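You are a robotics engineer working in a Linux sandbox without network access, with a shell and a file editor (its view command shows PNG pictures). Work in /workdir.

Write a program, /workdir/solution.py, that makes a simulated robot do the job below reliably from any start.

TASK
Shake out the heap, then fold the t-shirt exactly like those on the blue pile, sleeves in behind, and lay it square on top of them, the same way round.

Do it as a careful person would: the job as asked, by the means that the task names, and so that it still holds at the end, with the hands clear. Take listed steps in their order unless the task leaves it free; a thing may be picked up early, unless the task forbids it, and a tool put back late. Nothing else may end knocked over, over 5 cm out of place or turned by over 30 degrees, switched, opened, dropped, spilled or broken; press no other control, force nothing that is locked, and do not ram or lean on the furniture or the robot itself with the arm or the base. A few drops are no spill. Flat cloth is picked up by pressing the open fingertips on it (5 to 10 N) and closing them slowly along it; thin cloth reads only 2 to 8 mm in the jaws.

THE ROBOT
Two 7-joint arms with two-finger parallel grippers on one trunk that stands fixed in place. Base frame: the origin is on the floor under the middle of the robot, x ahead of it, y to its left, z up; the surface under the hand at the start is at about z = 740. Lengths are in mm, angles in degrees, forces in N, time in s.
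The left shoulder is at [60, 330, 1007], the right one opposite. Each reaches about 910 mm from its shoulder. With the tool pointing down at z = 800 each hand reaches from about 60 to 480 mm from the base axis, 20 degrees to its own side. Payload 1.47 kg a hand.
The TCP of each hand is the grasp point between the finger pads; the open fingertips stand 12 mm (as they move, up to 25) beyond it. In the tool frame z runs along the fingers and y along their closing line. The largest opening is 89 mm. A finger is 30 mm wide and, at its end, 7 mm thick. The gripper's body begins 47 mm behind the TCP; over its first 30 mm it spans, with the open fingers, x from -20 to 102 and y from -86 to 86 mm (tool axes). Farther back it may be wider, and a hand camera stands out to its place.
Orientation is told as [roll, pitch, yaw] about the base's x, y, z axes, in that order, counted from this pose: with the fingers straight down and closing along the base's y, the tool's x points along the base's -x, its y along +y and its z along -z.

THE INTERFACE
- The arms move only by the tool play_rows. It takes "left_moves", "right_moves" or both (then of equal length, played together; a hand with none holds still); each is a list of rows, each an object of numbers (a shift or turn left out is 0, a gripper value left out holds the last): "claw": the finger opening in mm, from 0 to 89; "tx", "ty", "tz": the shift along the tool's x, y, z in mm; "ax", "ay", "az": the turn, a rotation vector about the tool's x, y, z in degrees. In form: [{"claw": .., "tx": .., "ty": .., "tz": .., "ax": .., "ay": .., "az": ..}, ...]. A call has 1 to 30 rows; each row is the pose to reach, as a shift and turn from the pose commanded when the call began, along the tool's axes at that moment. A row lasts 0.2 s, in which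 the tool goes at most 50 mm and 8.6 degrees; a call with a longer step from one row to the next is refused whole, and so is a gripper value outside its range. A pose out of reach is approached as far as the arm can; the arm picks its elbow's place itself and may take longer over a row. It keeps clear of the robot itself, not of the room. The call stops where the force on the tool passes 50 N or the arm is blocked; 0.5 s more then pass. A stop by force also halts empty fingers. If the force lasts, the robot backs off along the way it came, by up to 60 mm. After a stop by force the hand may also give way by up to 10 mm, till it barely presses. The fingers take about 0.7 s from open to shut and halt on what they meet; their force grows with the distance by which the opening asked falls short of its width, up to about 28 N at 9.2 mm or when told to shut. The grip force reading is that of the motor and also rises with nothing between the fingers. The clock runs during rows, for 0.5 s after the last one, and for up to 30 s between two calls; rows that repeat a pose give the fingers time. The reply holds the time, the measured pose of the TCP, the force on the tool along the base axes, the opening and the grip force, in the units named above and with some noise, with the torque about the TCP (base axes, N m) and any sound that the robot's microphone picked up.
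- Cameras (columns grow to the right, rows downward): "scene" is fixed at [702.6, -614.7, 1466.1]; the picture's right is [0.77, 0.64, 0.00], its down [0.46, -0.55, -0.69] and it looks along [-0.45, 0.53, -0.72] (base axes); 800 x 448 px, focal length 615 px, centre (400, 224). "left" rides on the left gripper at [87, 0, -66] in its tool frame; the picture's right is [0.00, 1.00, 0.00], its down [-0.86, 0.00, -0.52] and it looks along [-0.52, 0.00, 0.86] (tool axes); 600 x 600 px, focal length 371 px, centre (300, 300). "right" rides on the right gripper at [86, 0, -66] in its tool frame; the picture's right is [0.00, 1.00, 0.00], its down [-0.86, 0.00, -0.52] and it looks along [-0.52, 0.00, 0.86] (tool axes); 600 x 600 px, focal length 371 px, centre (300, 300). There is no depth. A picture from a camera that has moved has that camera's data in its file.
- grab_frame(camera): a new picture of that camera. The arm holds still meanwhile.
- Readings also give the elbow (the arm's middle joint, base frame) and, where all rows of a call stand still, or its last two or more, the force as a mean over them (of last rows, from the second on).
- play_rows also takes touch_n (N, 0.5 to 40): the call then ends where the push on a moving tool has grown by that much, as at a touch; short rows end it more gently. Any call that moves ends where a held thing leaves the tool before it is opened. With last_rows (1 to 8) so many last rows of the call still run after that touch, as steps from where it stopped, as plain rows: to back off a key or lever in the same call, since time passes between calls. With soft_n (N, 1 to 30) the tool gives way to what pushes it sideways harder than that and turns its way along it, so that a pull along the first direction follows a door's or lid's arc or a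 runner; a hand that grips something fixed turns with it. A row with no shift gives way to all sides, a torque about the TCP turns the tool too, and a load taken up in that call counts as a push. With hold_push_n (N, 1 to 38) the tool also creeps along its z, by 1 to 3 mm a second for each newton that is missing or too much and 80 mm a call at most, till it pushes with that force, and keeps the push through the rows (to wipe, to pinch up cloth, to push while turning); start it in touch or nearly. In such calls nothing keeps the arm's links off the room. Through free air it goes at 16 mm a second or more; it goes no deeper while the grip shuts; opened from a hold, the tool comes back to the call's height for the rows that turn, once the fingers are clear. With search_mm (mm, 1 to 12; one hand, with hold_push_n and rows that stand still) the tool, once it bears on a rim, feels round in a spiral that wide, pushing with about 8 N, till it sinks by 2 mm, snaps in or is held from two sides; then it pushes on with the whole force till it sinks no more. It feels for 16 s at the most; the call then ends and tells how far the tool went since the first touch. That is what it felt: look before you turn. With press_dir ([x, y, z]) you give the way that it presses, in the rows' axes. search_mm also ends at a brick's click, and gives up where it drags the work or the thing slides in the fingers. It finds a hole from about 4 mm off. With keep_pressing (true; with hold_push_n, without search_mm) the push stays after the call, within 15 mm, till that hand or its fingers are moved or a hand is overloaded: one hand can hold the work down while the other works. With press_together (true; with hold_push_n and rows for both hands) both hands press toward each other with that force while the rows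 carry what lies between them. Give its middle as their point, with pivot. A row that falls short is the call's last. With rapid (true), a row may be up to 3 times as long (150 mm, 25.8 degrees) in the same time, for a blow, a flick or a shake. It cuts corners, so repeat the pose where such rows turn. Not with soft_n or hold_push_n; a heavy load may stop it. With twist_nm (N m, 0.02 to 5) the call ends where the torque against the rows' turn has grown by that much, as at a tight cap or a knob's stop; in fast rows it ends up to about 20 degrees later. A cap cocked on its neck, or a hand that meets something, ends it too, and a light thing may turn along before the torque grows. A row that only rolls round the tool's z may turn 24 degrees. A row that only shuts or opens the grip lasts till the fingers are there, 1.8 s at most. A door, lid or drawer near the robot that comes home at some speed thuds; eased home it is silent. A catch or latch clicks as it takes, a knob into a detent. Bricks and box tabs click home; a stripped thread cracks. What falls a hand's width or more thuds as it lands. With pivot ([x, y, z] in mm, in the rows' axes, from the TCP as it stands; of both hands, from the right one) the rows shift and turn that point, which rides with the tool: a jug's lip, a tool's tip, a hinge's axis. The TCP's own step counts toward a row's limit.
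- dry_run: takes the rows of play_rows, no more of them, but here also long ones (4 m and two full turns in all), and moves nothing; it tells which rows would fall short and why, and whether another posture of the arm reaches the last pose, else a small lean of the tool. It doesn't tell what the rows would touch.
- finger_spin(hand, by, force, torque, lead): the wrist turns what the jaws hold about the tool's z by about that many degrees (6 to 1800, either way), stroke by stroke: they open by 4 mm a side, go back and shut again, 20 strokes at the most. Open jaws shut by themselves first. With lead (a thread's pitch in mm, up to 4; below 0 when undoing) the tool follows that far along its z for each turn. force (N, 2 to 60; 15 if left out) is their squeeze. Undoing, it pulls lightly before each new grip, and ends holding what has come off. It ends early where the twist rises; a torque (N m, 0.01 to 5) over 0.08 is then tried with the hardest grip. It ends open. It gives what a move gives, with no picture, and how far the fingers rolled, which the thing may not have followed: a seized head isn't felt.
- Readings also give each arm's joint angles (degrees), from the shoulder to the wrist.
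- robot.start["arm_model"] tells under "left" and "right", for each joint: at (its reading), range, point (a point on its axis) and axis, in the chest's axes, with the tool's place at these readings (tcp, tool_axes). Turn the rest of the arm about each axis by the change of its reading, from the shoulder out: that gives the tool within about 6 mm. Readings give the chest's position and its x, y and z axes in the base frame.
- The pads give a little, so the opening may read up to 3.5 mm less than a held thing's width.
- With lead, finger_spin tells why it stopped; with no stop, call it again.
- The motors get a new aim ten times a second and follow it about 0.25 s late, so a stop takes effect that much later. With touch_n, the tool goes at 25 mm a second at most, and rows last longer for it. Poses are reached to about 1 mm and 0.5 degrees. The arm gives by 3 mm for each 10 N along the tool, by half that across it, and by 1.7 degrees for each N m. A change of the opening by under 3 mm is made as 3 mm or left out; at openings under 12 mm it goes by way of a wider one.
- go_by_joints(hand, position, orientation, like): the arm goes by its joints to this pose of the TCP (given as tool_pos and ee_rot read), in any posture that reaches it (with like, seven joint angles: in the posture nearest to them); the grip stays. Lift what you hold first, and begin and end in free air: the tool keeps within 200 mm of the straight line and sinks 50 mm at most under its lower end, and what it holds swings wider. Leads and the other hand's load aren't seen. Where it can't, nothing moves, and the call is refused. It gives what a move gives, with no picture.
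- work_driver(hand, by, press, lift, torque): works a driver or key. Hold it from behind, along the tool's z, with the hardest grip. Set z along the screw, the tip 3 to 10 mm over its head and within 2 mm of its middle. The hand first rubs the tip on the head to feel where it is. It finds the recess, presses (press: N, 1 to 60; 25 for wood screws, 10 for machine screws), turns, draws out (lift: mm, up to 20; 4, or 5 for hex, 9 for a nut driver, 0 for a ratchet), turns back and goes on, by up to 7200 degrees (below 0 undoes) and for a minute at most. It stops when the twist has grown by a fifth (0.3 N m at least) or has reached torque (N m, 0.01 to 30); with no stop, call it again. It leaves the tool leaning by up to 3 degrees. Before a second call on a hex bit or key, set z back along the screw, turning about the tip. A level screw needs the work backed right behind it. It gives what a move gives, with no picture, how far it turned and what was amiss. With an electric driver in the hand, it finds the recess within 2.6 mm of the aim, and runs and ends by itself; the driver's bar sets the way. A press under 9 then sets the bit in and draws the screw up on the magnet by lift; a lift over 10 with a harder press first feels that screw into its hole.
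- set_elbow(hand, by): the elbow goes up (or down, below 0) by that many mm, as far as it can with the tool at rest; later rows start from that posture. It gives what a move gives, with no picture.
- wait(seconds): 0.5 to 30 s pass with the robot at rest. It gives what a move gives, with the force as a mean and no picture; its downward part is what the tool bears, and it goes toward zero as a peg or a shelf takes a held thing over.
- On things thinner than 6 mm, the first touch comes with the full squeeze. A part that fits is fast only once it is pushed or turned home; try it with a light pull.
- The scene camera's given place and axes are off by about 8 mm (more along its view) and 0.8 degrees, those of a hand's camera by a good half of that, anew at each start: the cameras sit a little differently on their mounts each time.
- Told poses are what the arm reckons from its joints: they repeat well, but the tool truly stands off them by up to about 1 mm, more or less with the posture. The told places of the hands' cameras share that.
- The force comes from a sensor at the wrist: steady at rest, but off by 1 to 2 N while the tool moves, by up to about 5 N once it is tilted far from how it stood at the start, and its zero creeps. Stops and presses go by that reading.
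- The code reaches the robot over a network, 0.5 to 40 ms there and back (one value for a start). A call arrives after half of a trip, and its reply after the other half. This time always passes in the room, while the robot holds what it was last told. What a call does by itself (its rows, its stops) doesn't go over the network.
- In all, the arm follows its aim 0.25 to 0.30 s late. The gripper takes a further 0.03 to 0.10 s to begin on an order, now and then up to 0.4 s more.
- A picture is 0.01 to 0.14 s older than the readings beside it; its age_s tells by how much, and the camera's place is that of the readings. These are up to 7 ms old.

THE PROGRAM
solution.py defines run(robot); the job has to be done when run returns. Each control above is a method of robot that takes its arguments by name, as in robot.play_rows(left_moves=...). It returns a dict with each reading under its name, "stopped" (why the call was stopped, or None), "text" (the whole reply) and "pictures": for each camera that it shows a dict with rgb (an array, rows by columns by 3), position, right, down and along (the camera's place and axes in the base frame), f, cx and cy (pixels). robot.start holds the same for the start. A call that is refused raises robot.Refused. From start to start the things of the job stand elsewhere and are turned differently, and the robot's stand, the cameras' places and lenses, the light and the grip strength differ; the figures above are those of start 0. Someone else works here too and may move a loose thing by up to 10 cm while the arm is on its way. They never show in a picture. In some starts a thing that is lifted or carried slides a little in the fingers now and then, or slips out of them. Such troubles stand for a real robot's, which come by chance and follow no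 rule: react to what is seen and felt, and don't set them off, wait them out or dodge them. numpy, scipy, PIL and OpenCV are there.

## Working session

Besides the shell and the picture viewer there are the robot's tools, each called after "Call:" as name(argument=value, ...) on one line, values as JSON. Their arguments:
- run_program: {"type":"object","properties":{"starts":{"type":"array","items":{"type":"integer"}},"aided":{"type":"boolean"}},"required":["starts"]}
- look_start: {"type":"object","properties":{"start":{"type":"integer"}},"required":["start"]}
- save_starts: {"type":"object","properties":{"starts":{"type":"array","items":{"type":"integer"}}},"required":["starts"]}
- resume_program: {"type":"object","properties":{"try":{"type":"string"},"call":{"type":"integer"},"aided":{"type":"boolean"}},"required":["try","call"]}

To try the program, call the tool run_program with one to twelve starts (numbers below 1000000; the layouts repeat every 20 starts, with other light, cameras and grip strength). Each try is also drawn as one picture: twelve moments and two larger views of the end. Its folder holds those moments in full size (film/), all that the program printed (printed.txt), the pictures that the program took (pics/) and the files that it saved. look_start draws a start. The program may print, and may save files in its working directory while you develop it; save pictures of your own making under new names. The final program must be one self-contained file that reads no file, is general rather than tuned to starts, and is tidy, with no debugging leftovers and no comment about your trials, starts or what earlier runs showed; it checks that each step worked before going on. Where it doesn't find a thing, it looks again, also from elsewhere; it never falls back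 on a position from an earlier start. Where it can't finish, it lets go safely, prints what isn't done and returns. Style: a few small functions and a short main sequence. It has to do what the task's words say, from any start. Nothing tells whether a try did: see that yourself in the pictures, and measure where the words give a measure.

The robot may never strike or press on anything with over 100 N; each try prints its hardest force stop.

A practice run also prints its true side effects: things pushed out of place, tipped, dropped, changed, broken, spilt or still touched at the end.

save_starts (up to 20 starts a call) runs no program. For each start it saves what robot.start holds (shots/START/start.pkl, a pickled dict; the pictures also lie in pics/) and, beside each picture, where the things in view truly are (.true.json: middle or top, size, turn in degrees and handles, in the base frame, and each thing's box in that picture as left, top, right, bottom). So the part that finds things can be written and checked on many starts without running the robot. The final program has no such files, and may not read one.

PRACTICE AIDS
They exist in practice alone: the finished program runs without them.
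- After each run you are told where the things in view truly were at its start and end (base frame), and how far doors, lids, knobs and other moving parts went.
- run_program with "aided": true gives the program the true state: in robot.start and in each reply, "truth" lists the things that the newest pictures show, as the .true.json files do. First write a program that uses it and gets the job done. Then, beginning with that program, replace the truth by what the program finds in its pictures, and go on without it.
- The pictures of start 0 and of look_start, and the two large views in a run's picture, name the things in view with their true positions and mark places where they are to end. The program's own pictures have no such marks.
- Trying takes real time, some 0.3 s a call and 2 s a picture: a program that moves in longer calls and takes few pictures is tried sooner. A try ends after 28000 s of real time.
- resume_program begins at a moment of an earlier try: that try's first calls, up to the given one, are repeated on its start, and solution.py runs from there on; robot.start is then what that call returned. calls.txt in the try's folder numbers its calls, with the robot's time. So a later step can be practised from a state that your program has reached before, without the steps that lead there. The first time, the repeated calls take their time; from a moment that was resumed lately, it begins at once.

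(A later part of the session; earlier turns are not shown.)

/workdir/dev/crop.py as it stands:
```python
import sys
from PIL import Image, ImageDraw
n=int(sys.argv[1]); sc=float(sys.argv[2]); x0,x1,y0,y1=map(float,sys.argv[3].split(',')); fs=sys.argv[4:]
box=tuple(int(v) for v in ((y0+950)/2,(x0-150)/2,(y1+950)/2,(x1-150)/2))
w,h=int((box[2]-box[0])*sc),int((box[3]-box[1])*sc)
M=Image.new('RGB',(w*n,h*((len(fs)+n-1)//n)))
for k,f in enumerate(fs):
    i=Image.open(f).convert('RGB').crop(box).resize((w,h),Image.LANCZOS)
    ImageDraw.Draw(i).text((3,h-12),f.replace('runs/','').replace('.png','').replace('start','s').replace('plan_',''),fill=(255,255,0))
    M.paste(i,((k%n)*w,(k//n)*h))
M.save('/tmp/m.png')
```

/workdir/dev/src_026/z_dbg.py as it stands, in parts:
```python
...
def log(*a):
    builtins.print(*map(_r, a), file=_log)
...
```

Call:
run_program(starts=[20,21,22,23,24,25,26,27,28,29,30,31], aided=true)

```text
start 20: the program ran to its end; ended at 223 s after 166 calls; force stops 0; side effects: none; picture: runs/031_start20/film.png
truly, at the start (base frame, mm): blue painting t-shirt middle [512.0, -259.0, 772.0], its own corners (two of the hem, then the upper outer ends) [[591.0, -254.0, 741.0], [519.0, -263.0, 741.0], [463.0, -161.0, 741.0], [567.0, -336.0, 741.0]], the middle of its top edge [428.0, -237.0, 745.0], 21% lying open; folded painting t-shirt middle [370.0, 54.0, 771.0], turned -113.0 degrees; folded painting t-shirt middle [379.0, 58.0, 750.0], turned -116.0 degrees; washing basket middle [769.0, 73.0, 782.0], turned 86.0 degrees
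truly, at the end (base frame, mm): blue painting t-shirt middle [345.0, -385.0, 747.0], its own corners (two of the hem, then the upper outer ends) [[340.0, -512.0, 782.0], [363.0, -474.0, 742.0], [280.0, -201.0, 759.0], [570.0, -459.0, 747.0]], the middle of its top edge [437.0, -235.0, 742.0], 66% lying open; folded painting t-shirt middle [370.0, 54.0, 771.0], turned -113.0 degrees; folded painting t-shirt middle [379.0, 58.0, 750.0], turned -116.0 degrees

start 21: the program ran to its end; ended at 776 s after 333 calls; force stops 0; side effects: none; picture: runs/031_start21/film.png
truly, at the start (base frame, mm): blue painting t-shirt middle [512.0, -209.0, 772.0], its own corners (two of the hem, then the upper outer ends) [[591.0, -204.0, 741.0], [519.0, -213.0, 741.0], [463.0, -111.0, 741.0], [567.0, -286.0, 741.0]], the middle of its top edge [428.0, -187.0, 745.0], 21% lying open; folded painting t-shirt middle [422.0, 51.0, 771.0], turned -109.0 degrees; folded painting t-shirt middle [432.0, 54.0, 750.0], turned -112.0 degrees; washing basket middle [785.0, 124.0, 782.0], turned 92.0 degrees
truly, at the end (base frame, mm): blue painting t-shirt middle [412.0, 61.0, 796.0], its own corners (two of the hem, then the upper outer ends) [[507.0, 70.0, 796.0], [464.0, -47.0, 791.0], [421.0, 39.0, 794.0], [466.0, 132.0, 805.0]], the middle of its top edge [497.0, 9.0, 785.0], 28% lying open; folded painting t-shirt middle [422.0, 51.0, 771.0], turned -109.0 degrees; folded painting t-shirt middle [432.0, 54.0, 750.0], turned -112.0 degrees

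start 22: the program ran to its end; ended at 523 s after 263 calls; force stops 0; side effects: none; picture: runs/031_start22/film.png
truly, at the start (base frame, mm): blue painting t-shirt middle [515.0, -263.0, 775.0], its own corners (two of the hem, then the upper outer ends) [[508.0, -307.0, 741.0], [488.0, -257.0, 742.0], [506.0, -147.0, 741.0], [573.0, -302.0, 741.0]], the middle of its top edge [516.0, -233.0, 796.0], 18% lying open; folded painting t-shirt middle [400.0, 73.0, 771.0], turned -82.0 degrees; folded painting t-shirt middle [411.0, 84.0, 750.0], turned -85.0 degrees; washing basket middle [755.0, 98.0, 782.0], turned 82.0 degrees
truly, at the end (base frame, mm): blue painting t-shirt middle [476.0, -233.0, 744.0], its own corners (two of the hem, then the upper outer ends) [[654.0, -419.0, 742.0], [366.0, -479.0, 742.0], [234.0, -190.0, 752.0], [623.0, -168.0, 741.0]], the middle of its top edge [445.0, -45.0, 742.0], 89% lying open; folded painting t-shirt middle [400.0, 73.0, 771.0], turned -82.0 degrees; folded painting t-shirt middle [411.0, 84.0, 750.0], turned -85.0 degrees

start 23: the program ran to its end; ended at 361 s after 160 calls; force stops 0; side effects: none; picture: runs/031_start23/film.png
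truly, at the start (base frame, mm): blue painting t-shirt middle [518.0, -291.0, 772.0], its own corners (two of the hem, then the upper outer ends) [[439.0, -295.0, 741.0], [511.0, -286.0, 741.0], [567.0, -389.0, 741.0], [463.0, -214.0, 741.0]], the middle of its top edge [602.0, -313.0, 745.0], 20% lying open; folded painting t-shirt middle [371.0, -23.0, 771.0], turned -75.0 degrees; folded painting t-shirt middle [381.0, -11.0, 750.0], turned -78.0 degrees; washing basket middle [770.0, 60.0, 782.0], turned 89.0 degrees
truly, at the end (base frame, mm): blue painting t-shirt middle [381.0, -12.0, 796.0], its own corners (two of the hem, then the upper outer ends) [[440.0, 74.0, 784.0], [477.0, -79.0, 787.0], [428.0, -27.0, 792.0], [397.0, 78.0, 794.0]], the middle of its top edge [483.0, 14.0, 771.0], 28% lying open; folded painting t-shirt middle [371.0, -23.0, 771.0], turned -75.0 degrees; folded painting t-shirt middle [381.0, -11.0, 750.0], turned -78.0 degrees

start 24: the program ran to its end; ended at 867 s after 376 calls; force stops 0; side effects: none; picture: runs/031_start24/film.png
truly, at the start (base frame, mm): blue painting t-shirt middle [515.0, -137.0, 775.0], its own corners (two of the hem, then the upper outer ends) [[522.0, -93.0, 741.0], [542.0, -143.0, 742.0], [525.0, -252.0, 741.0], [457.0, -97.0, 741.0]], the middle of its top edge [514.0, -167.0, 796.0], 18% lying open; folded painting t-shirt middle [431.0, 165.0, 771.0], turned -104.0 degrees; folded painting t-shirt middle [441.0, 164.0, 750.0], turned -107.0 degrees
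truly, at the end (base frame, mm): blue painting t-shirt middle [479.0, -141.0, 746.0], its own corners (two of the hem, then the upper outer ends) [[643.0, -334.0, 743.0], [356.0, -371.0, 753.0], [241.0, -71.0, 753.0], [590.0, -100.0, 741.0]], the middle of its top edge [453.0, 2.0, 742.0], 80% lying open; folded painting t-shirt middle [431.0, 165.0, 771.0], turned -104.0 degrees; folded painting t-shirt middle [441.0, 164.0, 750.0], turned -107.0 degrees

start 25: the program ran to its end; ended at 504 s after 216 calls; force stops 0; side effects: none; picture: runs/031_start25/film.png
truly, at the start (base frame, mm): blue painting t-shirt middle [515.0, -187.0, 775.0], its own corners (two of the hem, then the upper outer ends) [[522.0, -143.0, 741.0], [542.0, -193.0, 742.0], [525.0, -302.0, 741.0], [457.0, -147.0, 741.0]], the middle of its top edge [514.0, -217.0, 796.0], 18% lying open; folded painting t-shirt middle [437.0, 121.0, 771.0], turned -76.0 degrees; folded painting t-shirt middle [447.0, 133.0, 750.0], turned -79.0 degrees; washing basket middle [771.0, 132.0, 782.0], turned 92.0 degrees
truly, at the end (base frame, mm): blue painting t-shirt middle [443.0, 120.0, 797.0], its own corners (two of the hem, then the upper outer ends) [[518.0, 201.0, 788.0], [517.0, 70.0, 798.0], [465.0, 77.0, 799.0], [466.0, 162.0, 807.0]], the middle of its top edge [552.0, 143.0, 774.0], 26% lying open; folded painting t-shirt middle [437.0, 121.0, 771.0], turned -76.0 degrees; folded painting t-shirt middle [447.0, 133.0, 750.0], turned -79.0 degrees

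start 26: the program ran to its end; ended at 915 s after 388 calls; force stops 1, the hardest at 50 N; side effects: none; picture: runs/031_start26/film.png
truly, at the start (base frame, mm): blue painting t-shirt middle [515.0, -263.0, 775.0], its own corners (two of the hem, then the upper outer ends) [[508.0, -307.0, 741.0], [488.0, -257.0, 742.0], [506.0, -147.0, 741.0], [573.0, -302.0, 741.0]], the middle of its top edge [516.0, -233.0, 796.0], 18% lying open; folded painting t-shirt middle [350.0, 76.0, 771.0], turned -83.0 degrees; folded painting t-shirt middle [362.0, 85.0, 750.0], turned -86.0 degrees
truly, at the end (base frame, mm): blue painting t-shirt middle [333.0, -327.0, 746.0], its own corners (two of the hem, then the upper outer ends) [[502.0, -179.0, 742.0], [473.0, -484.0, 742.0], [288.0, -567.0, 753.0], [328.0, -95.0, 749.0]], the middle of its top edge [386.0, -337.0, 746.0], 61% lying open; folded painting t-shirt middle [350.0, 76.0, 771.0], turned -83.0 degrees; folded painting t-shirt middle [362.0, 85.0, 750.0], turned -86.0 degrees

start 27: the program ran to its end; ended at 245 s after 107 calls; force stops 0; side effects: none; picture: runs/031_start27/film.png
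truly, at the start (base frame, mm): blue painting t-shirt middle [518.0, -241.0, 772.0], its own corners (two of the hem, then the upper outer ends) [[439.0, -245.0, 741.0], [511.0, -236.0, 741.0], [568.0, -339.0, 741.0], [463.0, -164.0, 741.0]], the middle of its top edge [602.0, -263.0, 745.0], 20% lying open; folded painting t-shirt middle [379.0, 36.0, 771.0], turned -61.0 degrees; folded painting t-shirt middle [385.0, 41.0, 750.0], turned -64.0 degrees; washing basket middle [792.0, 75.0, 782.0], turned 91.0 degrees
truly, at the end (base frame, mm): blue painting t-shirt middle [437.0, -293.0, 747.0], its own corners (two of the hem, then the upper outer ends) [[645.0, -233.0, 755.0], [659.0, -419.0, 751.0], [359.0, -461.0, 741.0], [351.0, -185.0, 760.0]], the middle of its top edge [243.0, -261.0, 742.0], 70% lying open; folded painting t-shirt middle [379.0, 36.0, 771.0], turned -61.0 degrees; folded painting t-shirt middle [385.0, 41.0, 750.0], turned -64.0 degrees

start 28: the program ran to its end; ended at 468 s after 211 calls; force stops 0; side effects: none; picture: runs/031_start28/film.png
truly, at the start (base frame, mm): blue painting t-shirt middle [512.0, -259.0, 772.0], its own corners (two of the hem, then the upper outer ends) [[591.0, -254.0, 741.0], [519.0, -263.0, 741.0], [463.0, -161.0, 741.0], [567.0, -336.0, 741.0]], the middle of its top edge [428.0, -237.0, 745.0], 21% lying open; folded painting t-shirt middle [347.0, 98.0, 771.0], turned -89.0 degrees; folded painting t-shirt middle [357.0, 102.0, 750.0], turned -91.0 degrees; washing basket middle [802.0, 51.0, 782.0], turned 92.0 degrees
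truly, at the end (base frame, mm): blue painting t-shirt middle [346.0, 102.0, 798.0], its own corners (two of the hem, then the upper outer ends) [[416.0, 136.0, 800.0], [421.0, 29.0, 794.0], [362.0, 92.0, 796.0], [401.0, 100.0, 806.0]], the middle of its top edge [453.0, 103.0, 783.0], 27% lying open; folded painting t-shirt middle [347.0, 98.0, 771.0], turned -89.0 degrees; folded painting t-shirt middle [357.0, 102.0, 750.0], turned -91.0 degrees

start 29: the program ran to its end; ended at 228 s after 105 calls; force stops 0; side effects: none; picture: runs/031_start29/film.png
truly, at the start (base frame, mm): blue painting t-shirt middle [518.0, -241.0, 772.0], its own corners (two of the hem, then the upper outer ends) [[439.0, -245.0, 741.0], [511.0, -236.0, 741.0], [567.0, -339.0, 741.0], [463.0, -164.0, 741.0]], the middle of its top edge [602.0, -263.0, 745.0], 20% lying open; folded painting t-shirt middle [393.0, 62.0, 771.0], turned -63.0 degrees; folded painting t-shirt middle [399.0, 67.0, 750.0], turned -66.0 degrees; washing basket middle [773.0, 106.0, 782.0], turned 85.0 degrees
truly, at the end (base frame, mm): blue painting t-shirt middle [424.0, -293.0, 748.0], its own corners (two of the hem, then the upper outer ends) [[627.0, -234.0, 751.0], [639.0, -420.0, 743.0], [346.0, -454.0, 741.0], [352.0, -247.0, 761.0]], the middle of its top edge [229.0, -260.0, 742.0], 67% lying open; folded painting t-shirt middle [393.0, 62.0, 771.0], turned -63.0 degrees; folded painting t-shirt middle [399.0, 67.0, 750.0], turned -66.0 degrees

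start 30: the program ran to its end; ended at 747 s after 322 calls; force stops 0; side effects: none; picture: runs/031_start30/film.png
truly, at the start (base frame, mm): blue painting t-shirt middle [512.0, -259.0, 772.0], its own corners (two of the hem, then the upper outer ends) [[591.0, -254.0, 741.0], [519.0, -263.0, 741.0], [463.0, -161.0, 741.0], [567.0, -336.0, 741.0]], the middle of its top edge [428.0, -237.0, 745.0], 21% lying open; folded painting t-shirt middle [406.0, 41.0, 771.0], turned -70.0 degrees; folded painting t-shirt middle [414.0, 51.0, 750.0], turned -73.0 degrees; washing basket middle [771.0, 63.0, 782.0], turned 68.0 degrees
truly, at the end (base frame, mm): blue painting t-shirt middle [384.0, 43.0, 798.0], its own corners (two of the hem, then the upper outer ends) [[462.0, 118.0, 783.0], [486.0, 34.0, 787.0], [375.0, 25.0, 810.0], [376.0, 70.0, 815.0]], the middle of its top edge [477.0, 86.0, 784.0], 24% lying open; folded painting t-shirt middle [406.0, 41.0, 771.0], turned -70.0 degrees; folded painting t-shirt middle [414.0, 51.0, 750.0], turned -73.0 degrees

start 31: the program ran to its end; ended at 472 s after 211 calls; force stops 0; side effects: none; picture: runs/031_start31/film.png
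truly, at the start (base frame, mm): blue painting t-shirt middle [512.0, -209.0, 772.0], its own corners (two of the hem, then the upper outer ends) [[591.0, -204.0, 741.0], [519.0, -213.0, 741.0], [463.0, -111.0, 741.0], [567.0, -286.0, 741.0]], the middle of its top edge [428.0, -187.0, 745.0], 21% lying open; folded painting t-shirt middle [481.0, 62.0, 771.0], turned -77.0 degrees; folded painting t-shirt middle [492.0, 74.0, 750.0], turned -80.0 degrees; washing basket middle [798.0, 136.0, 782.0], turned 90.0 degrees
truly, at the end (base frame, mm): blue painting t-shirt middle [470.0, 64.0, 797.0], its own corners (two of the hem, then the upper outer ends) [[552.0, 126.0, 799.0], [572.0, 22.0, 795.0], [480.0, 21.0, 793.0], [491.0, 108.0, 805.0]], the middle of its top edge [582.0, 84.0, 783.0], 28% lying open; folded painting t-shirt middle [481.0, 62.0, 771.0], turned -77.0 degrees; folded painting t-shirt middle [492.0, 74.0, 750.0], turned -80.0 degrees
```

```bash
cd /workdir; cat > dev/summ.py <<'E'
import sys,glob,re
for d in sorted(glob.glob(f'/workdir/runs/{sys.argv[1]}_start*'),key=lambda d:int(d.split('start')[1])):
    L=open(d+'/log.txt').read().splitlines()
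    seq=[]
    for l in L:
        if l.startswith('STATE'): w=l.split(); seq.append({'None':'-','string':'s','stretch':'S','restretch':'R','hem':'H','mishap':'!'}.get(w[1],w[1])+('' if w[2]=='False' else '^'))
        if l.startswith('SPAN'): seq.append('(%d)'%float(l.split()[1]))
        if l.startswith('fold '): seq.append(' F')
        if l.startswith('RESTART'): seq.append(' || ')
    print(d.split('/')[-1],''.join(seq))
    for l in L:
        if re.match(r'MISHAP|RESTART|MISSED|CHECK|RESULT|Traceback|\w*Error|SHORT|box',l): print('    ',l.replace('.0,',',').replace('.0]',']')[:230])
E
python3 dev/summ.py 031
```

```text
031_start20 -ss(361)H!!!!!!!!!!!!!!!!!!!! || 
     MISHAP a part of the shirt is out of the left hand's reach
     MISHAP a part of the shirt is out of the left hand's reach
     MISHAP a part of the shirt is out of the left hand's reach
     MISHAP a part of the shirt is out of the left hand's reach
     MISHAP a part of the shirt is out of the left hand's reach
     MISHAP a part of the shirt is out of the left hand's reach
     MISHAP a part of the shirt is out of the left hand's reach
     MISHAP a part of the shirt is out of the left hand's reach
     MISHAP a part of the shirt is out of the left hand's reach
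     MISHAP a part of the shirt is out of the left hand's reach
     MISHAP a part of the shirt is out of the left hand's reach
     MISHAP a part of the shirt is out of the left hand's reach
     MISHAP a part of the shirt is out of the left hand's reach
     MISHAP a part of the shirt is out of the left hand's reach
     MISHAP a part of the shirt is out of the left hand's reach
     MISHAP a part of the shirt is out of the left hand's reach
     MISHAP a part of the shirt is out of the left hand's reach
     MISHAP a part of the shirt is out of the left hand's reach
     MISHAP a part of the shirt is out of the left hand's reach
     MISHAP a part of the shirt is out of the left hand's reach
     MISHAP a part of the shirt is out of the left hand's reach
     RESTART the shirt does not come to lie open
031_start21 -s(517)S(451)R(295)H^s(458)S^(439)R^s^(438)S(277)H^s(457)S^(451)R(289) F F || 
     box [441.3, -279.84] 176.63 [196.84, 438.07] 0.91 [[82, 97], [91, 98], [85, 98], [91, 96], [94, 93], [97, 90], [96, 82]]
     box [335.64, -275.39] 172.57 [202.55, 223.5] 0.87 [[101, 79], [99, 99], [100, 95]]
     CHECK 164.59 [-259.13, -108.22] [122.46, 234.57] 795 [-15.87, 39.09] [189.07, 231.6]
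     RESULT {'corners': [[77, 110], [105, -61], [-97, -80], [-104, 88]], 'neck': [15, -85], 'own': [[-46, -74], [79, -72], [12, -3], [-91, -15]], 'top': 823, 'est': [[-3, -0], -2]}
     RESTART the shirt does not lie square on the pile
031_start22 -ss(453)S(327)Hs(473)S(292)H(296)Hs(475)S(282)H!!!!!!!!!!!! || 
     MISHAP a part of the shirt is out of the left hand's reach
     MISHAP a part of the shirt is out of the left hand's reach
     MISHAP a part of the shirt is out of the left hand's reach
     MISHAP a part of the shirt is out of the left hand's reach
     MISHAP a part of the shirt is out of the left hand's reach
     MISHAP a part of the shirt is out of the left hand's reach
     MISHAP a part of the shirt is out of the left hand's reach
     MISHAP a part of the shirt is out of the left hand's reach
     MISHAP a part of the shirt is out of the left hand's reach
     MISHAP a part of the shirt is out of the left hand's reach
     MISHAP a part of the shirt is out of the left hand's reach
     MISHAP a part of the shirt is out of the left hand's reach
     MISHAP a part of the shirt is out of the left hand's reach
     RESTART the shirt does not come to lie open
031_start23 -s(448)S^(420)R(280) F F
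     box [455.69, -275.61] 182.7 [185.26, 435.28] 0.95 [[91, 90], [91, 93], [91, 92], [92, 92], [89, 92], [88, 93], [90, 91]]
     box [365, -278] 180.0 [192, 210] 0.94 [[92, 94], [96, 96], [92, 92]]
     CHECK 15.44 [-110.57, -117.58] [107.49, 110.11] 613 [-11.83, -1.7] [190.26, 231.96]
     RESULT {'corners': [[-94, 85], [79, 79], [99, -110], [-86, -120]], 'neck': [-7, -118], 'own': [[-76, -92], [82, -88], [19, -54], [-91, -51]], 'top': 820, 'est': [[-2, -6], -2]}
031_start24 -s(501)S(466)R(298)H^s^(488)S^(421)R(303)H(297)Hs(472)S(280)R(318)Hs(470)S(280)H(295)Hs(477)S(266)H!!! || 
     MISHAP a part of the shirt is out of the left hand's reach
     MISHAP a part of the shirt is out of the left hand's reach
     MISHAP a part of the shirt is out of the left hand's reach
     MISHAP a part of the shirt is out of the left hand's reach
     RESTART the shirt does not come to lie open
031_start25 -s(495)S(466)R(272)H^s^(493)S^(436)R(285) F F
     box [445.35, -227.93] 173.45 [172.64, 424.88] 0.86 [[64, 86], [59, 78], [73, 70], [82, 77], [86, 82], [86, 84], [85, 86]]
     box [352.1, -208.18] 171.97 [177.04, 211.09] 0.92 [[89, 89], [84, 85], [82, 87]]
     CHECK 14.52 [-93.71, -130.05] [98.27, 107.27] 634 [3.51, 2.42] [190.49, 231.05]
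     RESULT {'corners': [[-80, 83], [68, 94], [93, -99], [-69, -129]], 'neck': [6, -117], 'own': [[-58, -98], [69, -65], [49, -17], [-33, -38]], 'top': 821, 'est': [[-5, -0], -1]}
031_start26 -ss(483)S(330)Hs(481)S(439)R(304)H(292)Hs(480)S(293)H(305)Hs(519)S!s(500)S^(466)R(304)!s(430)S^!^ || 
     MISHAP a part of the shirt is out of the left hand's reach
     SHORT ['left hand out of reach, approached as far as the arm can: row 6 (row 6: the arm would meet the other arm; short by 22.0 mm and 2.0 degrees)'] [[86.7, 11.1, -18.4, 59.8, 3.2, 103, -20.4], [89.8, 48.6, -163.7, 105.1, 14.3, 1
     MISHAP a hand fell short of its aim
     MISHAP stopped in row 1 (right hand): the held thing left the tool; the commanded pose is now the measured one
     MISHAP stopped in row 1 (right hand): the force on the tool passed its limit at 50 N (the readings are from after the stop); the commanded pose is now the measured one
     RESTART the shirt does not come to lie open
031_start27 -s(483)S^(470)R(276) F || 
     RESTART the shirt does not lie straight for folding
031_start28 -ss(450)S(290)H^s^(418)S(292) F F
     box [446.73, -276.69] 178.74 [189.29, 435.85] 0.92 [[79, 93], [92, 94], [94, 91], [95, 93], [92, 94], [91, 91], [83, 90]]
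     box [346.8, -279.94] 178.98 [193.4, 211.57] 0.94 [[97, 87], [96, 92], [95, 95]]
     CHECK 9.0 [-105, -114] [103, 106] 643 [-9.09, 15.52] [188, 230]
     RESULT {'corners': [[-98, 87], [81, 97], [93, -95], [-71, -117]], 'neck': [-3, -106], 'own': [[-37, -70], [70, -73], [6, -15], [-1, -54]], 'top': 825, 'est': [[-1, -1], -1]}
031_start29 -s(505)S^(494)R(288) F || 
     RESTART the shirt does not lie straight for folding
031_start30 -s(472)S(292)H^s^s(440)S(334)H(357)H^(460)Rs^(477)S^(399)R(286) F F || 
     box [433.66, -277.28] 176.36 [179.91, 435.26] 0.91 [[81, 90], [84, 81], [84, 78], [88, 84], [90, 87], [89, 89], [87, 90]]
     box [325.68, -270.85] 173.66 [183.76, 215.56] 0.94 [[85, 87], [91, 87], [91, 89]]
     CHECK 99.91 [-146.81, -215.23] [91.08, 120.27] 600 [-7.39, 33.25] [187.75, 230.65]
     RESULT {'corners': [[-96, 108], [71, 110], [70, -78], [-93, -89]], 'neck': [-18, -82], 'own': [[-53, -79], [34, -73], [4, 35], [-38, 18]], 'top': 826, 'est': [[-7, 3], -2]}
     RESTART the shirt does not lie square on the pile
031_start31 -s(500)S(454)R(297)H^s^(424)S(284) F F || 
     box [442, -274] 180.0 [196, 432] 0.94 [[90, 94], [98, 98], [94, 98], [96, 98], [96, 96], [92, 94], [86, 90]]
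     box [339, -275] 180.0 [198, 214] 0.93 [[91, 95], [99, 99], [95, 97]]
     CHECK 104.06 [-199.07, -167.97] [107.38, 114.37] 656 [-4.19, 29.96] [190.02, 230.3]
     RESULT {'corners': [[-102, 85], [86, 101], [96, -87], [-69, -104]], 'neck': [1, -103], 'own': [[-46, -84], [59, -80], [40, 10], [-43, -20]], 'top': 822, 'est': [[-5, -1], -2]}
     RESTART the shirt does not lie square on the pile
```

```bash
cd /workdir; python3 dev/crop.py 6 1.6 180,640,-170,290 $(for s in 21 23 25 28 30 31; do ls runs/031_start$s/raw_* | tail -1; done); cp /tmp/m.png /tmp/m1.png; python3 dev/crop.py 6 1.6 180,700,-500,-40 $(for s in 21 23 25 28 30 31; do ls runs/031_start$s/raw_* | tail -4 | head -1; done);  cp /tmp/m.png /tmp/m2.png; python3 dev/crop.py 6 1.6 180,520,-500,-40 $(for s in 21 23 25 28 30 31; do ls runs/031_start$s/raw_* | tail -2 | head -1; done); cat > dev/vstack.py <<'E'
import sys
from PIL import Image
I=[Image.open(f) for f in sys.argv[1:]]
m=Image.new('RGB',(max(i.width for i in I),sum(i.height for i in I))); y=0
for i in I: m.paste(i,(0,y)); y+=i.height
if m.width>1900: m=m.resize((1900,int(m.height*1900/m.width)),Image.LANCZOS)
m.save('/tmp/m.png')
E
python3 dev/vstack.py /tmp/m2.png /tmp/m.png /tmp/m1.png
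```

```text
(no output)
```

View /tmp/m.png

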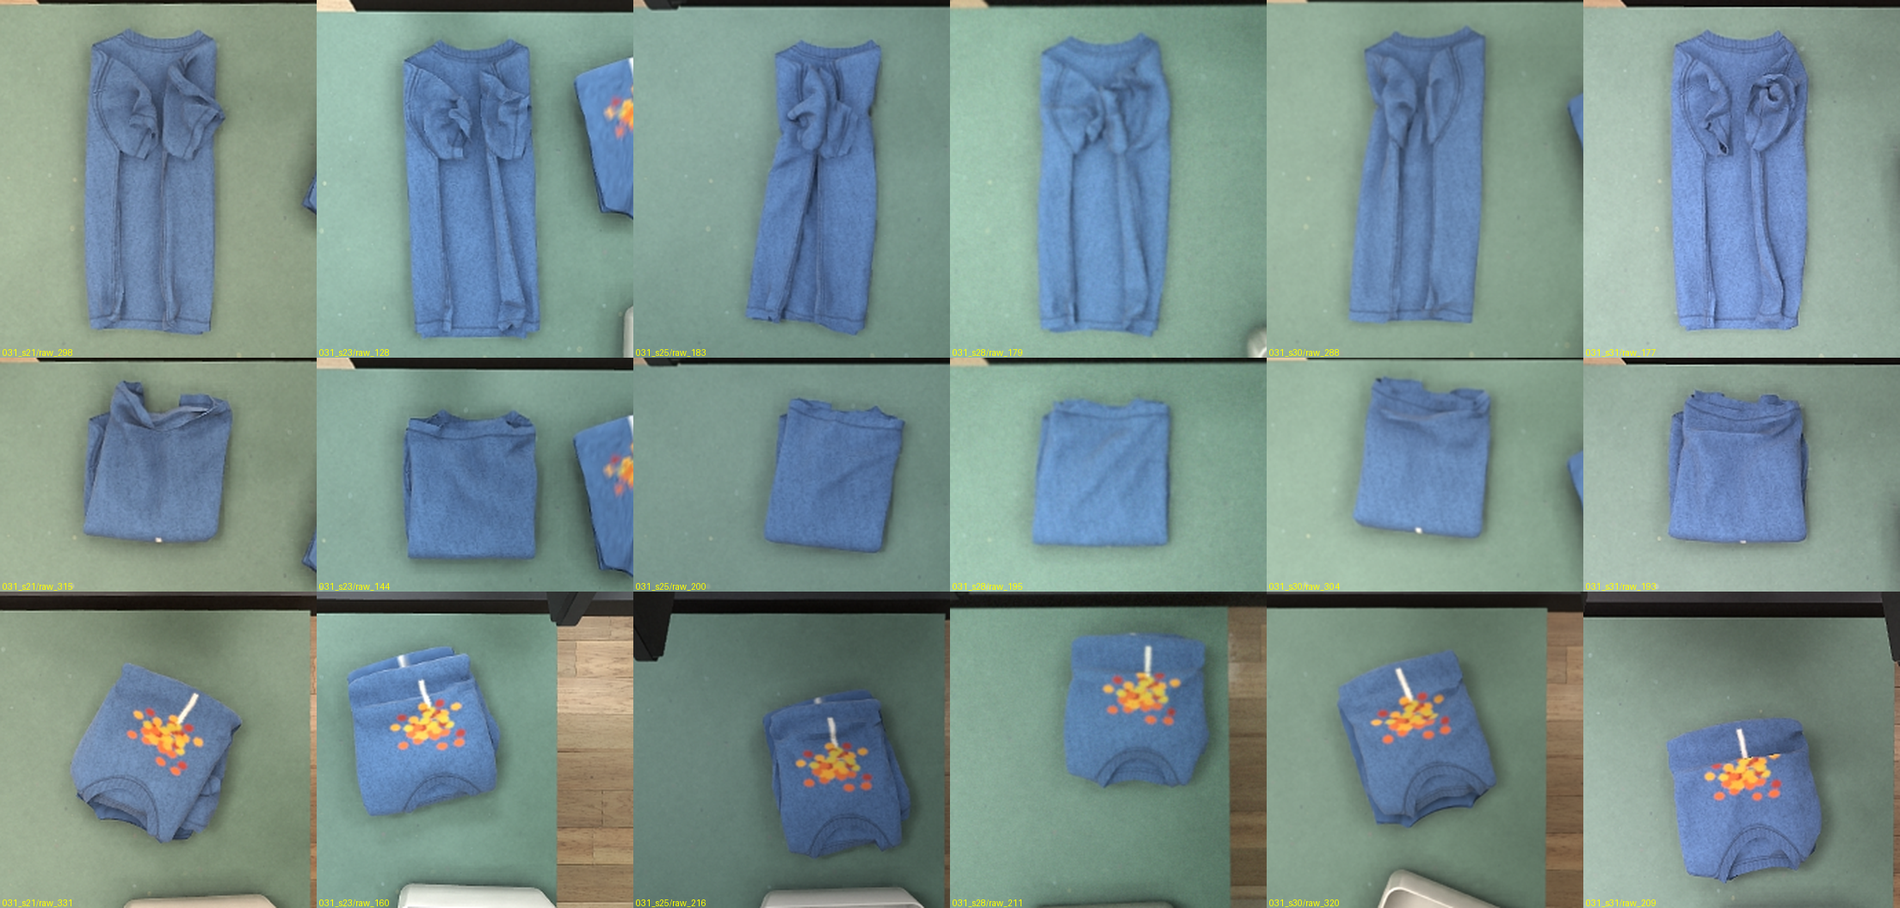

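```bash
cd /workdir; python3 - <<'E'
from PIL import Image
import glob
ims=[]
for s in (21,23,25,28,30,31):
    f=sorted(glob.glob(f'runs/031_start{s}/film/*.png'))[-1]
    i=Image.open(f).convert('RGB'); print(i.size)
    ims.append(i)
import numpy as np
M=Image.new('RGB',(1800,900))
for k,i in enumerate(ims):
    a=np.array(i).astype(int); m=(a[...,0]-a[...,2]>110)&(a[...,0]>200)
    ys,xs=np.nonzero(m); cx,cy=int(np.median(xs)),int(np.median(ys))
    M.paste(i.crop((cx-100,cy-65,cx+100,cy+85)).resize((600,450),Image.LANCZOS),((k%3)*600,(k//3)*450))
M.save('/tmp/m.png')
E
for s in 21 23 25 28 30 31; do grep hold_push runs/031_start$s/log.txt | tail -2 | cut -c1-130; done
```

```text
(640, 400)
(640, 400)
(640, 400)
(640, 400)
(640, 400)
(640, 400)
#320 [3001s 744] hold_push_n press_dir claw0  | l [447, -205, 6] F[-0.8, 1.7, 7.0] w5.6 g21 j-64
#322 [3026s 748] hold_push_n press_dir claw0  | r [426, -364, 5] F[-1.0, 0.5, 6.6] w7.5 g20 j-146
#149 [1392s 331] hold_push_n press_dir claw0  | l [459, -203, 8] F[-0.5, 0.5, 6.1] w6.5 g28 j-73
#151 [1422s 335] hold_push_n press_dir claw0  | r [460, -354, 9] F[0.0, 2.0, 6.7] w7.2 g28 j-140
#205 [1956s 473] hold_push_n press_dir claw0  | l [455, -157, 5] F[-1.8, 0.6, 7.0] w6.8 g21 j-89
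#207 [1991s 478] hold_push_n press_dir claw0  | r [436, -293, 4] F[-0.9, 0.9, 7.2] w5.2 g28 j-154
#200 [1847s 437] hold_push_n press_dir claw0  | l [443, -203, 6] F[-1.8, 0.3, 6.2] w6.0 g28 j-68
#202 [1880s 440] hold_push_n press_dir claw0  | r [440, -362, 5] F[-0.9, -1.3, 7.0] w6.0 g28 j-152
#309 [2768s 715] hold_push_n press_dir claw0  | l [430, -208, 6] F[-0.8, -1.5, 6.3] w7.0 g27 j-83
#311 [2793s 719] hold_push_n press_dir claw0  | r [413, -357, 4] F[-1.8, 0.5, 6.7] w6.6 g22 j-147
#198 [1935s 440] hold_push_n press_dir claw0  | l [435, -195, 5] F[-1.2, 1.4, 7.6] w5.3 g28 j-48
#200 [1968s 444] hold_push_n press_dir claw0  | r [436, -358, 7] F[1.0, -0.3, 5.6] w6.8 g28 j-149
```

View /tmp/m.png

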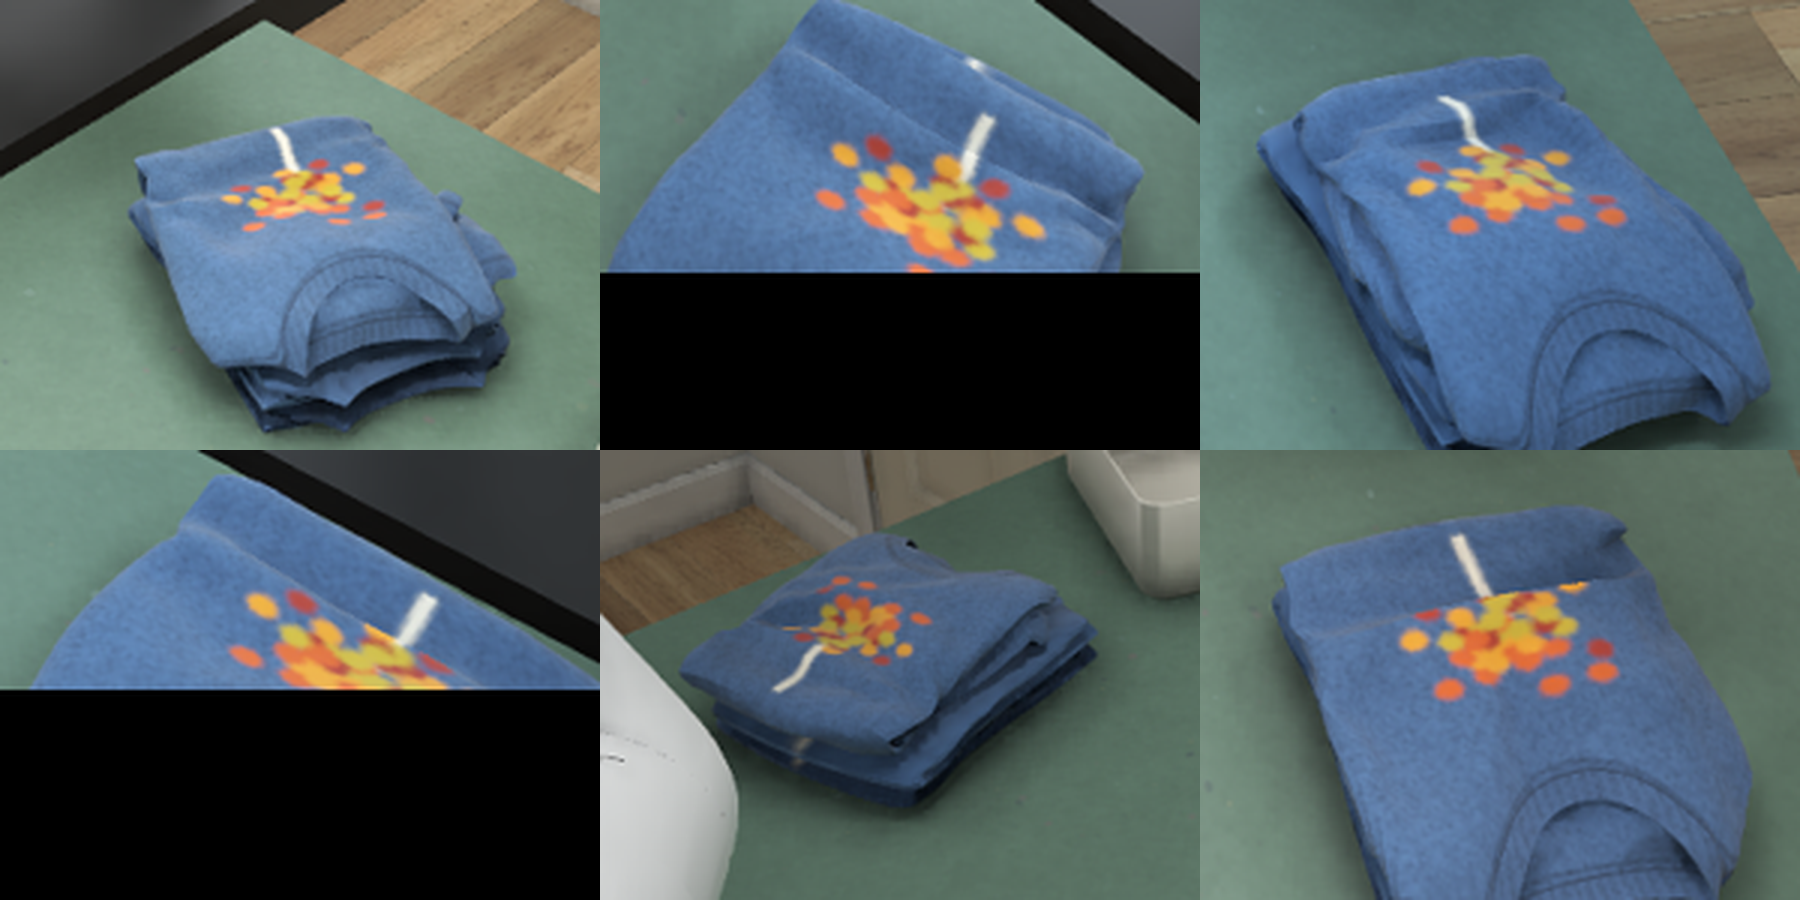

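```bash
cd /workdir; cat > dev/looks.py <<'E'
"""usage: looks.py run_start first count [cols scale] -> montage of the looks of the shake-out"""
import sys,re,subprocess
d='runs/'+sys.argv[1]; L=open(d+'/log.txt').read().splitlines()
k=next(i for i,l in enumerate(L) if l.startswith('room'))
fs=[f"{d}/plan_{int(l.split()[0][1:]):03d}.png" for l in L[k:] if re.match(r'#\d+ look',l)]
a,n=int(sys.argv[2]),int(sys.argv[3])
print(' '.join(fs[a:a+n]))
E
python3 dev/crop.py 6 0.85 150,850,-720,20 $(python3 dev/looks.py 031_start22 1 12) $(python3 dev/looks.py 031_start20 1 3) $(python3 dev/looks.py 031_start24 3 15)
```

```text
(no output)
```

View /tmp/m.png

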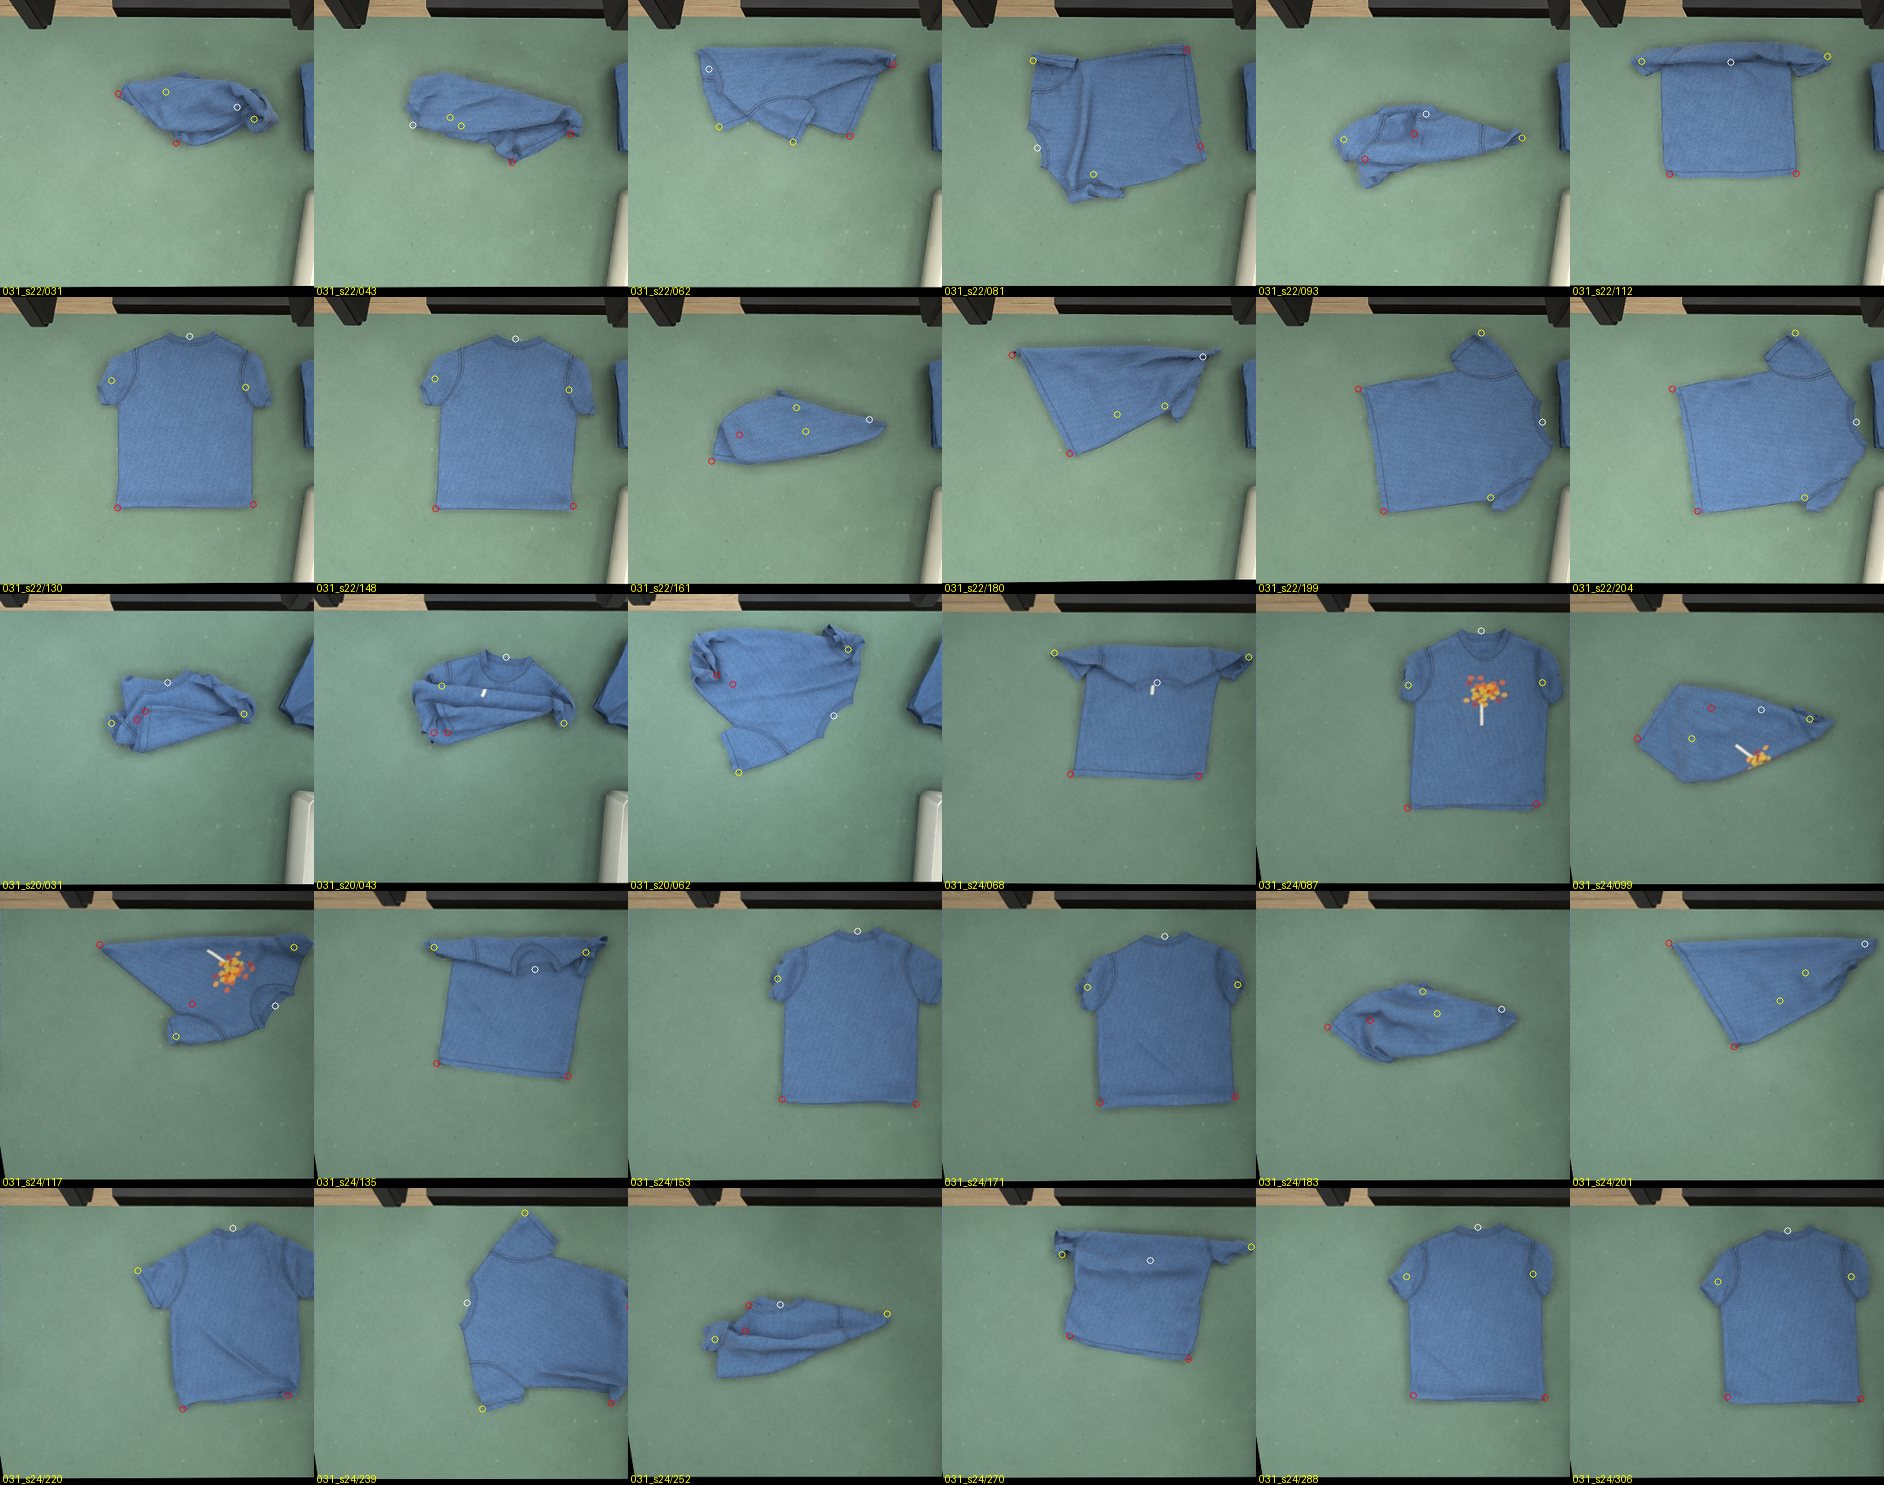

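```bash
cd /workdir; for s in 21 22 23 24 25 26 27 28 29 30 31; do echo == $s; grep -B2 '^open' runs/031_start$s/log.txt | awk '/look/{n=$1} /^fit/{f=$0} /^open/{ if ($2<25) print n, f, $0}' | uniq -f1 | head -8| cut -c1-150; done; for s in 27 29; do grep '^side\|^fold' runs/031_start$s/log.txt; done
```

```text
== 21
#256 fit [213.29, -310.43] 179.28 [3.32, 4.86, 5.61, 6.62, 12.08] open 5.61 [195.87, 188.35]
== 22
#130 fit [224.58, -280.53] 179.29 [4.95, 9.09, 12.19, 13.75, 17.18] open 12.19 [187.95, 194.1]
#148 fit [232.21, -251.12] 176.79 [3.83, 11.99, 13.79, 15.26, 16.74] open 13.79 [189.75, 196.87]
== 23
#87 fit [227.62, -394.06] 180.99 [4.07, 5.95, 7.02, 8.38, 10.29] open 7.02 [198.16, 177.93]
== 24
#153 fit [226.07, -183.89] 177.8 [4.14, 8.21, 13.94, 21.66, 22.36] open 13.94 [236.32, 187.9]
#171 fit [230.86, -212.4] 183.12 [3.83, 11.05, 22.79, 28.61, 30.36] open 22.79 [190.6, 184.04]
#220 fit [235.04, -177.95] 183.99 [11.57, 16.84, 19.33, 25.9, 39.25] open 19.33 [230.77, 229.78]
#288 fit [226.4, -207.83] 181.25 [3.88, 9.25, 12.13, 14.56, 19.31] open 12.13 [183.7, 184.69]
#306 fit [233.67, -213.33] 182.31 [3.63, 8.98, 12.79, 14.66, 18.62] open 12.79 [191.13, 187.45]
== 25
#153 fit [220.81, -233.64] 180.35 [2.43, 4.94, 11.49, 15.46, 17.68] open 11.49 [200.94, 195.07]
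== 26
#150 fit [219.37, -297.98] 179.29 [4.84, 8.62, 15.69, 18.92, 20.7] open 15.69 [193.41, 184.61]
#169 fit [231.7, -275.93] 177.78 [4.43, 12.69, 15.65, 17.08, 18.87] open 15.65 [194.45, 189.96]
== 27
#88 fit [213.74, -331.46] 179.52 [4.45, 7.96, 9.05, 9.99, 11.86] open 9.05 [188.43, 183.59]
== 28
#129 fit [215.64, -316.96] 181.72 [2.43, 4.24, 6.26, 8.77, 14.69] open 6.26 [206.15, 192.57]
== 29
#87 fit [205.02, -306.79] 180.72 [3.43, 6.08, 6.86, 7.42, 8.9] open 6.86 [193.38, 192.67]
== 30
#236 fit [208.73, -310.23] 178.58 [2.06, 4.37, 9.17, 15.36, 16.12] open 9.17 [236.77, 189.25]
== 31
#135 fit [217.26, -321.38] 182.76 [2.78, 5.24, 7.1, 8.09, 17.18] open 7.1 [200.96, 188.32]
side 1 [213.48, -331.56] 179.54 9.37 [144, 180, 195, 199, 161, 159, 156, 156, 155, 155]
fold 1 {'left': [146.79, 408], 'right': [152, 115]} [214.0, -266.56]
side -1 [228.15, -273.41] 180.18 16.11 [143, 189, 211, 203, 147, 147, 150, 150, 152, 154]
side 1 [205.33, -307.38] 180.9 6.96 [147, 182, 195, 199, 162, 162, 161, 159, 158, 161]
fold 1 {'left': [153.2, 408], 'right': [152, 115]} [204.71, -267.39]
side -1 [215.05, -280.24] 180.07 2.14 [138, 184, 196, 194, 140, 138, 138, 138, 138, 140]
```

```bash
cd /workdir; python3 dev/crop.py 6 0.85 150,850,-720,20 $(python3 dev/looks.py 031_start26 1 18) $(python3 dev/looks.py 031_start27 4 3) $(python3 dev/looks.py 031_start29 4 3)
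```

```text
(no output)
```

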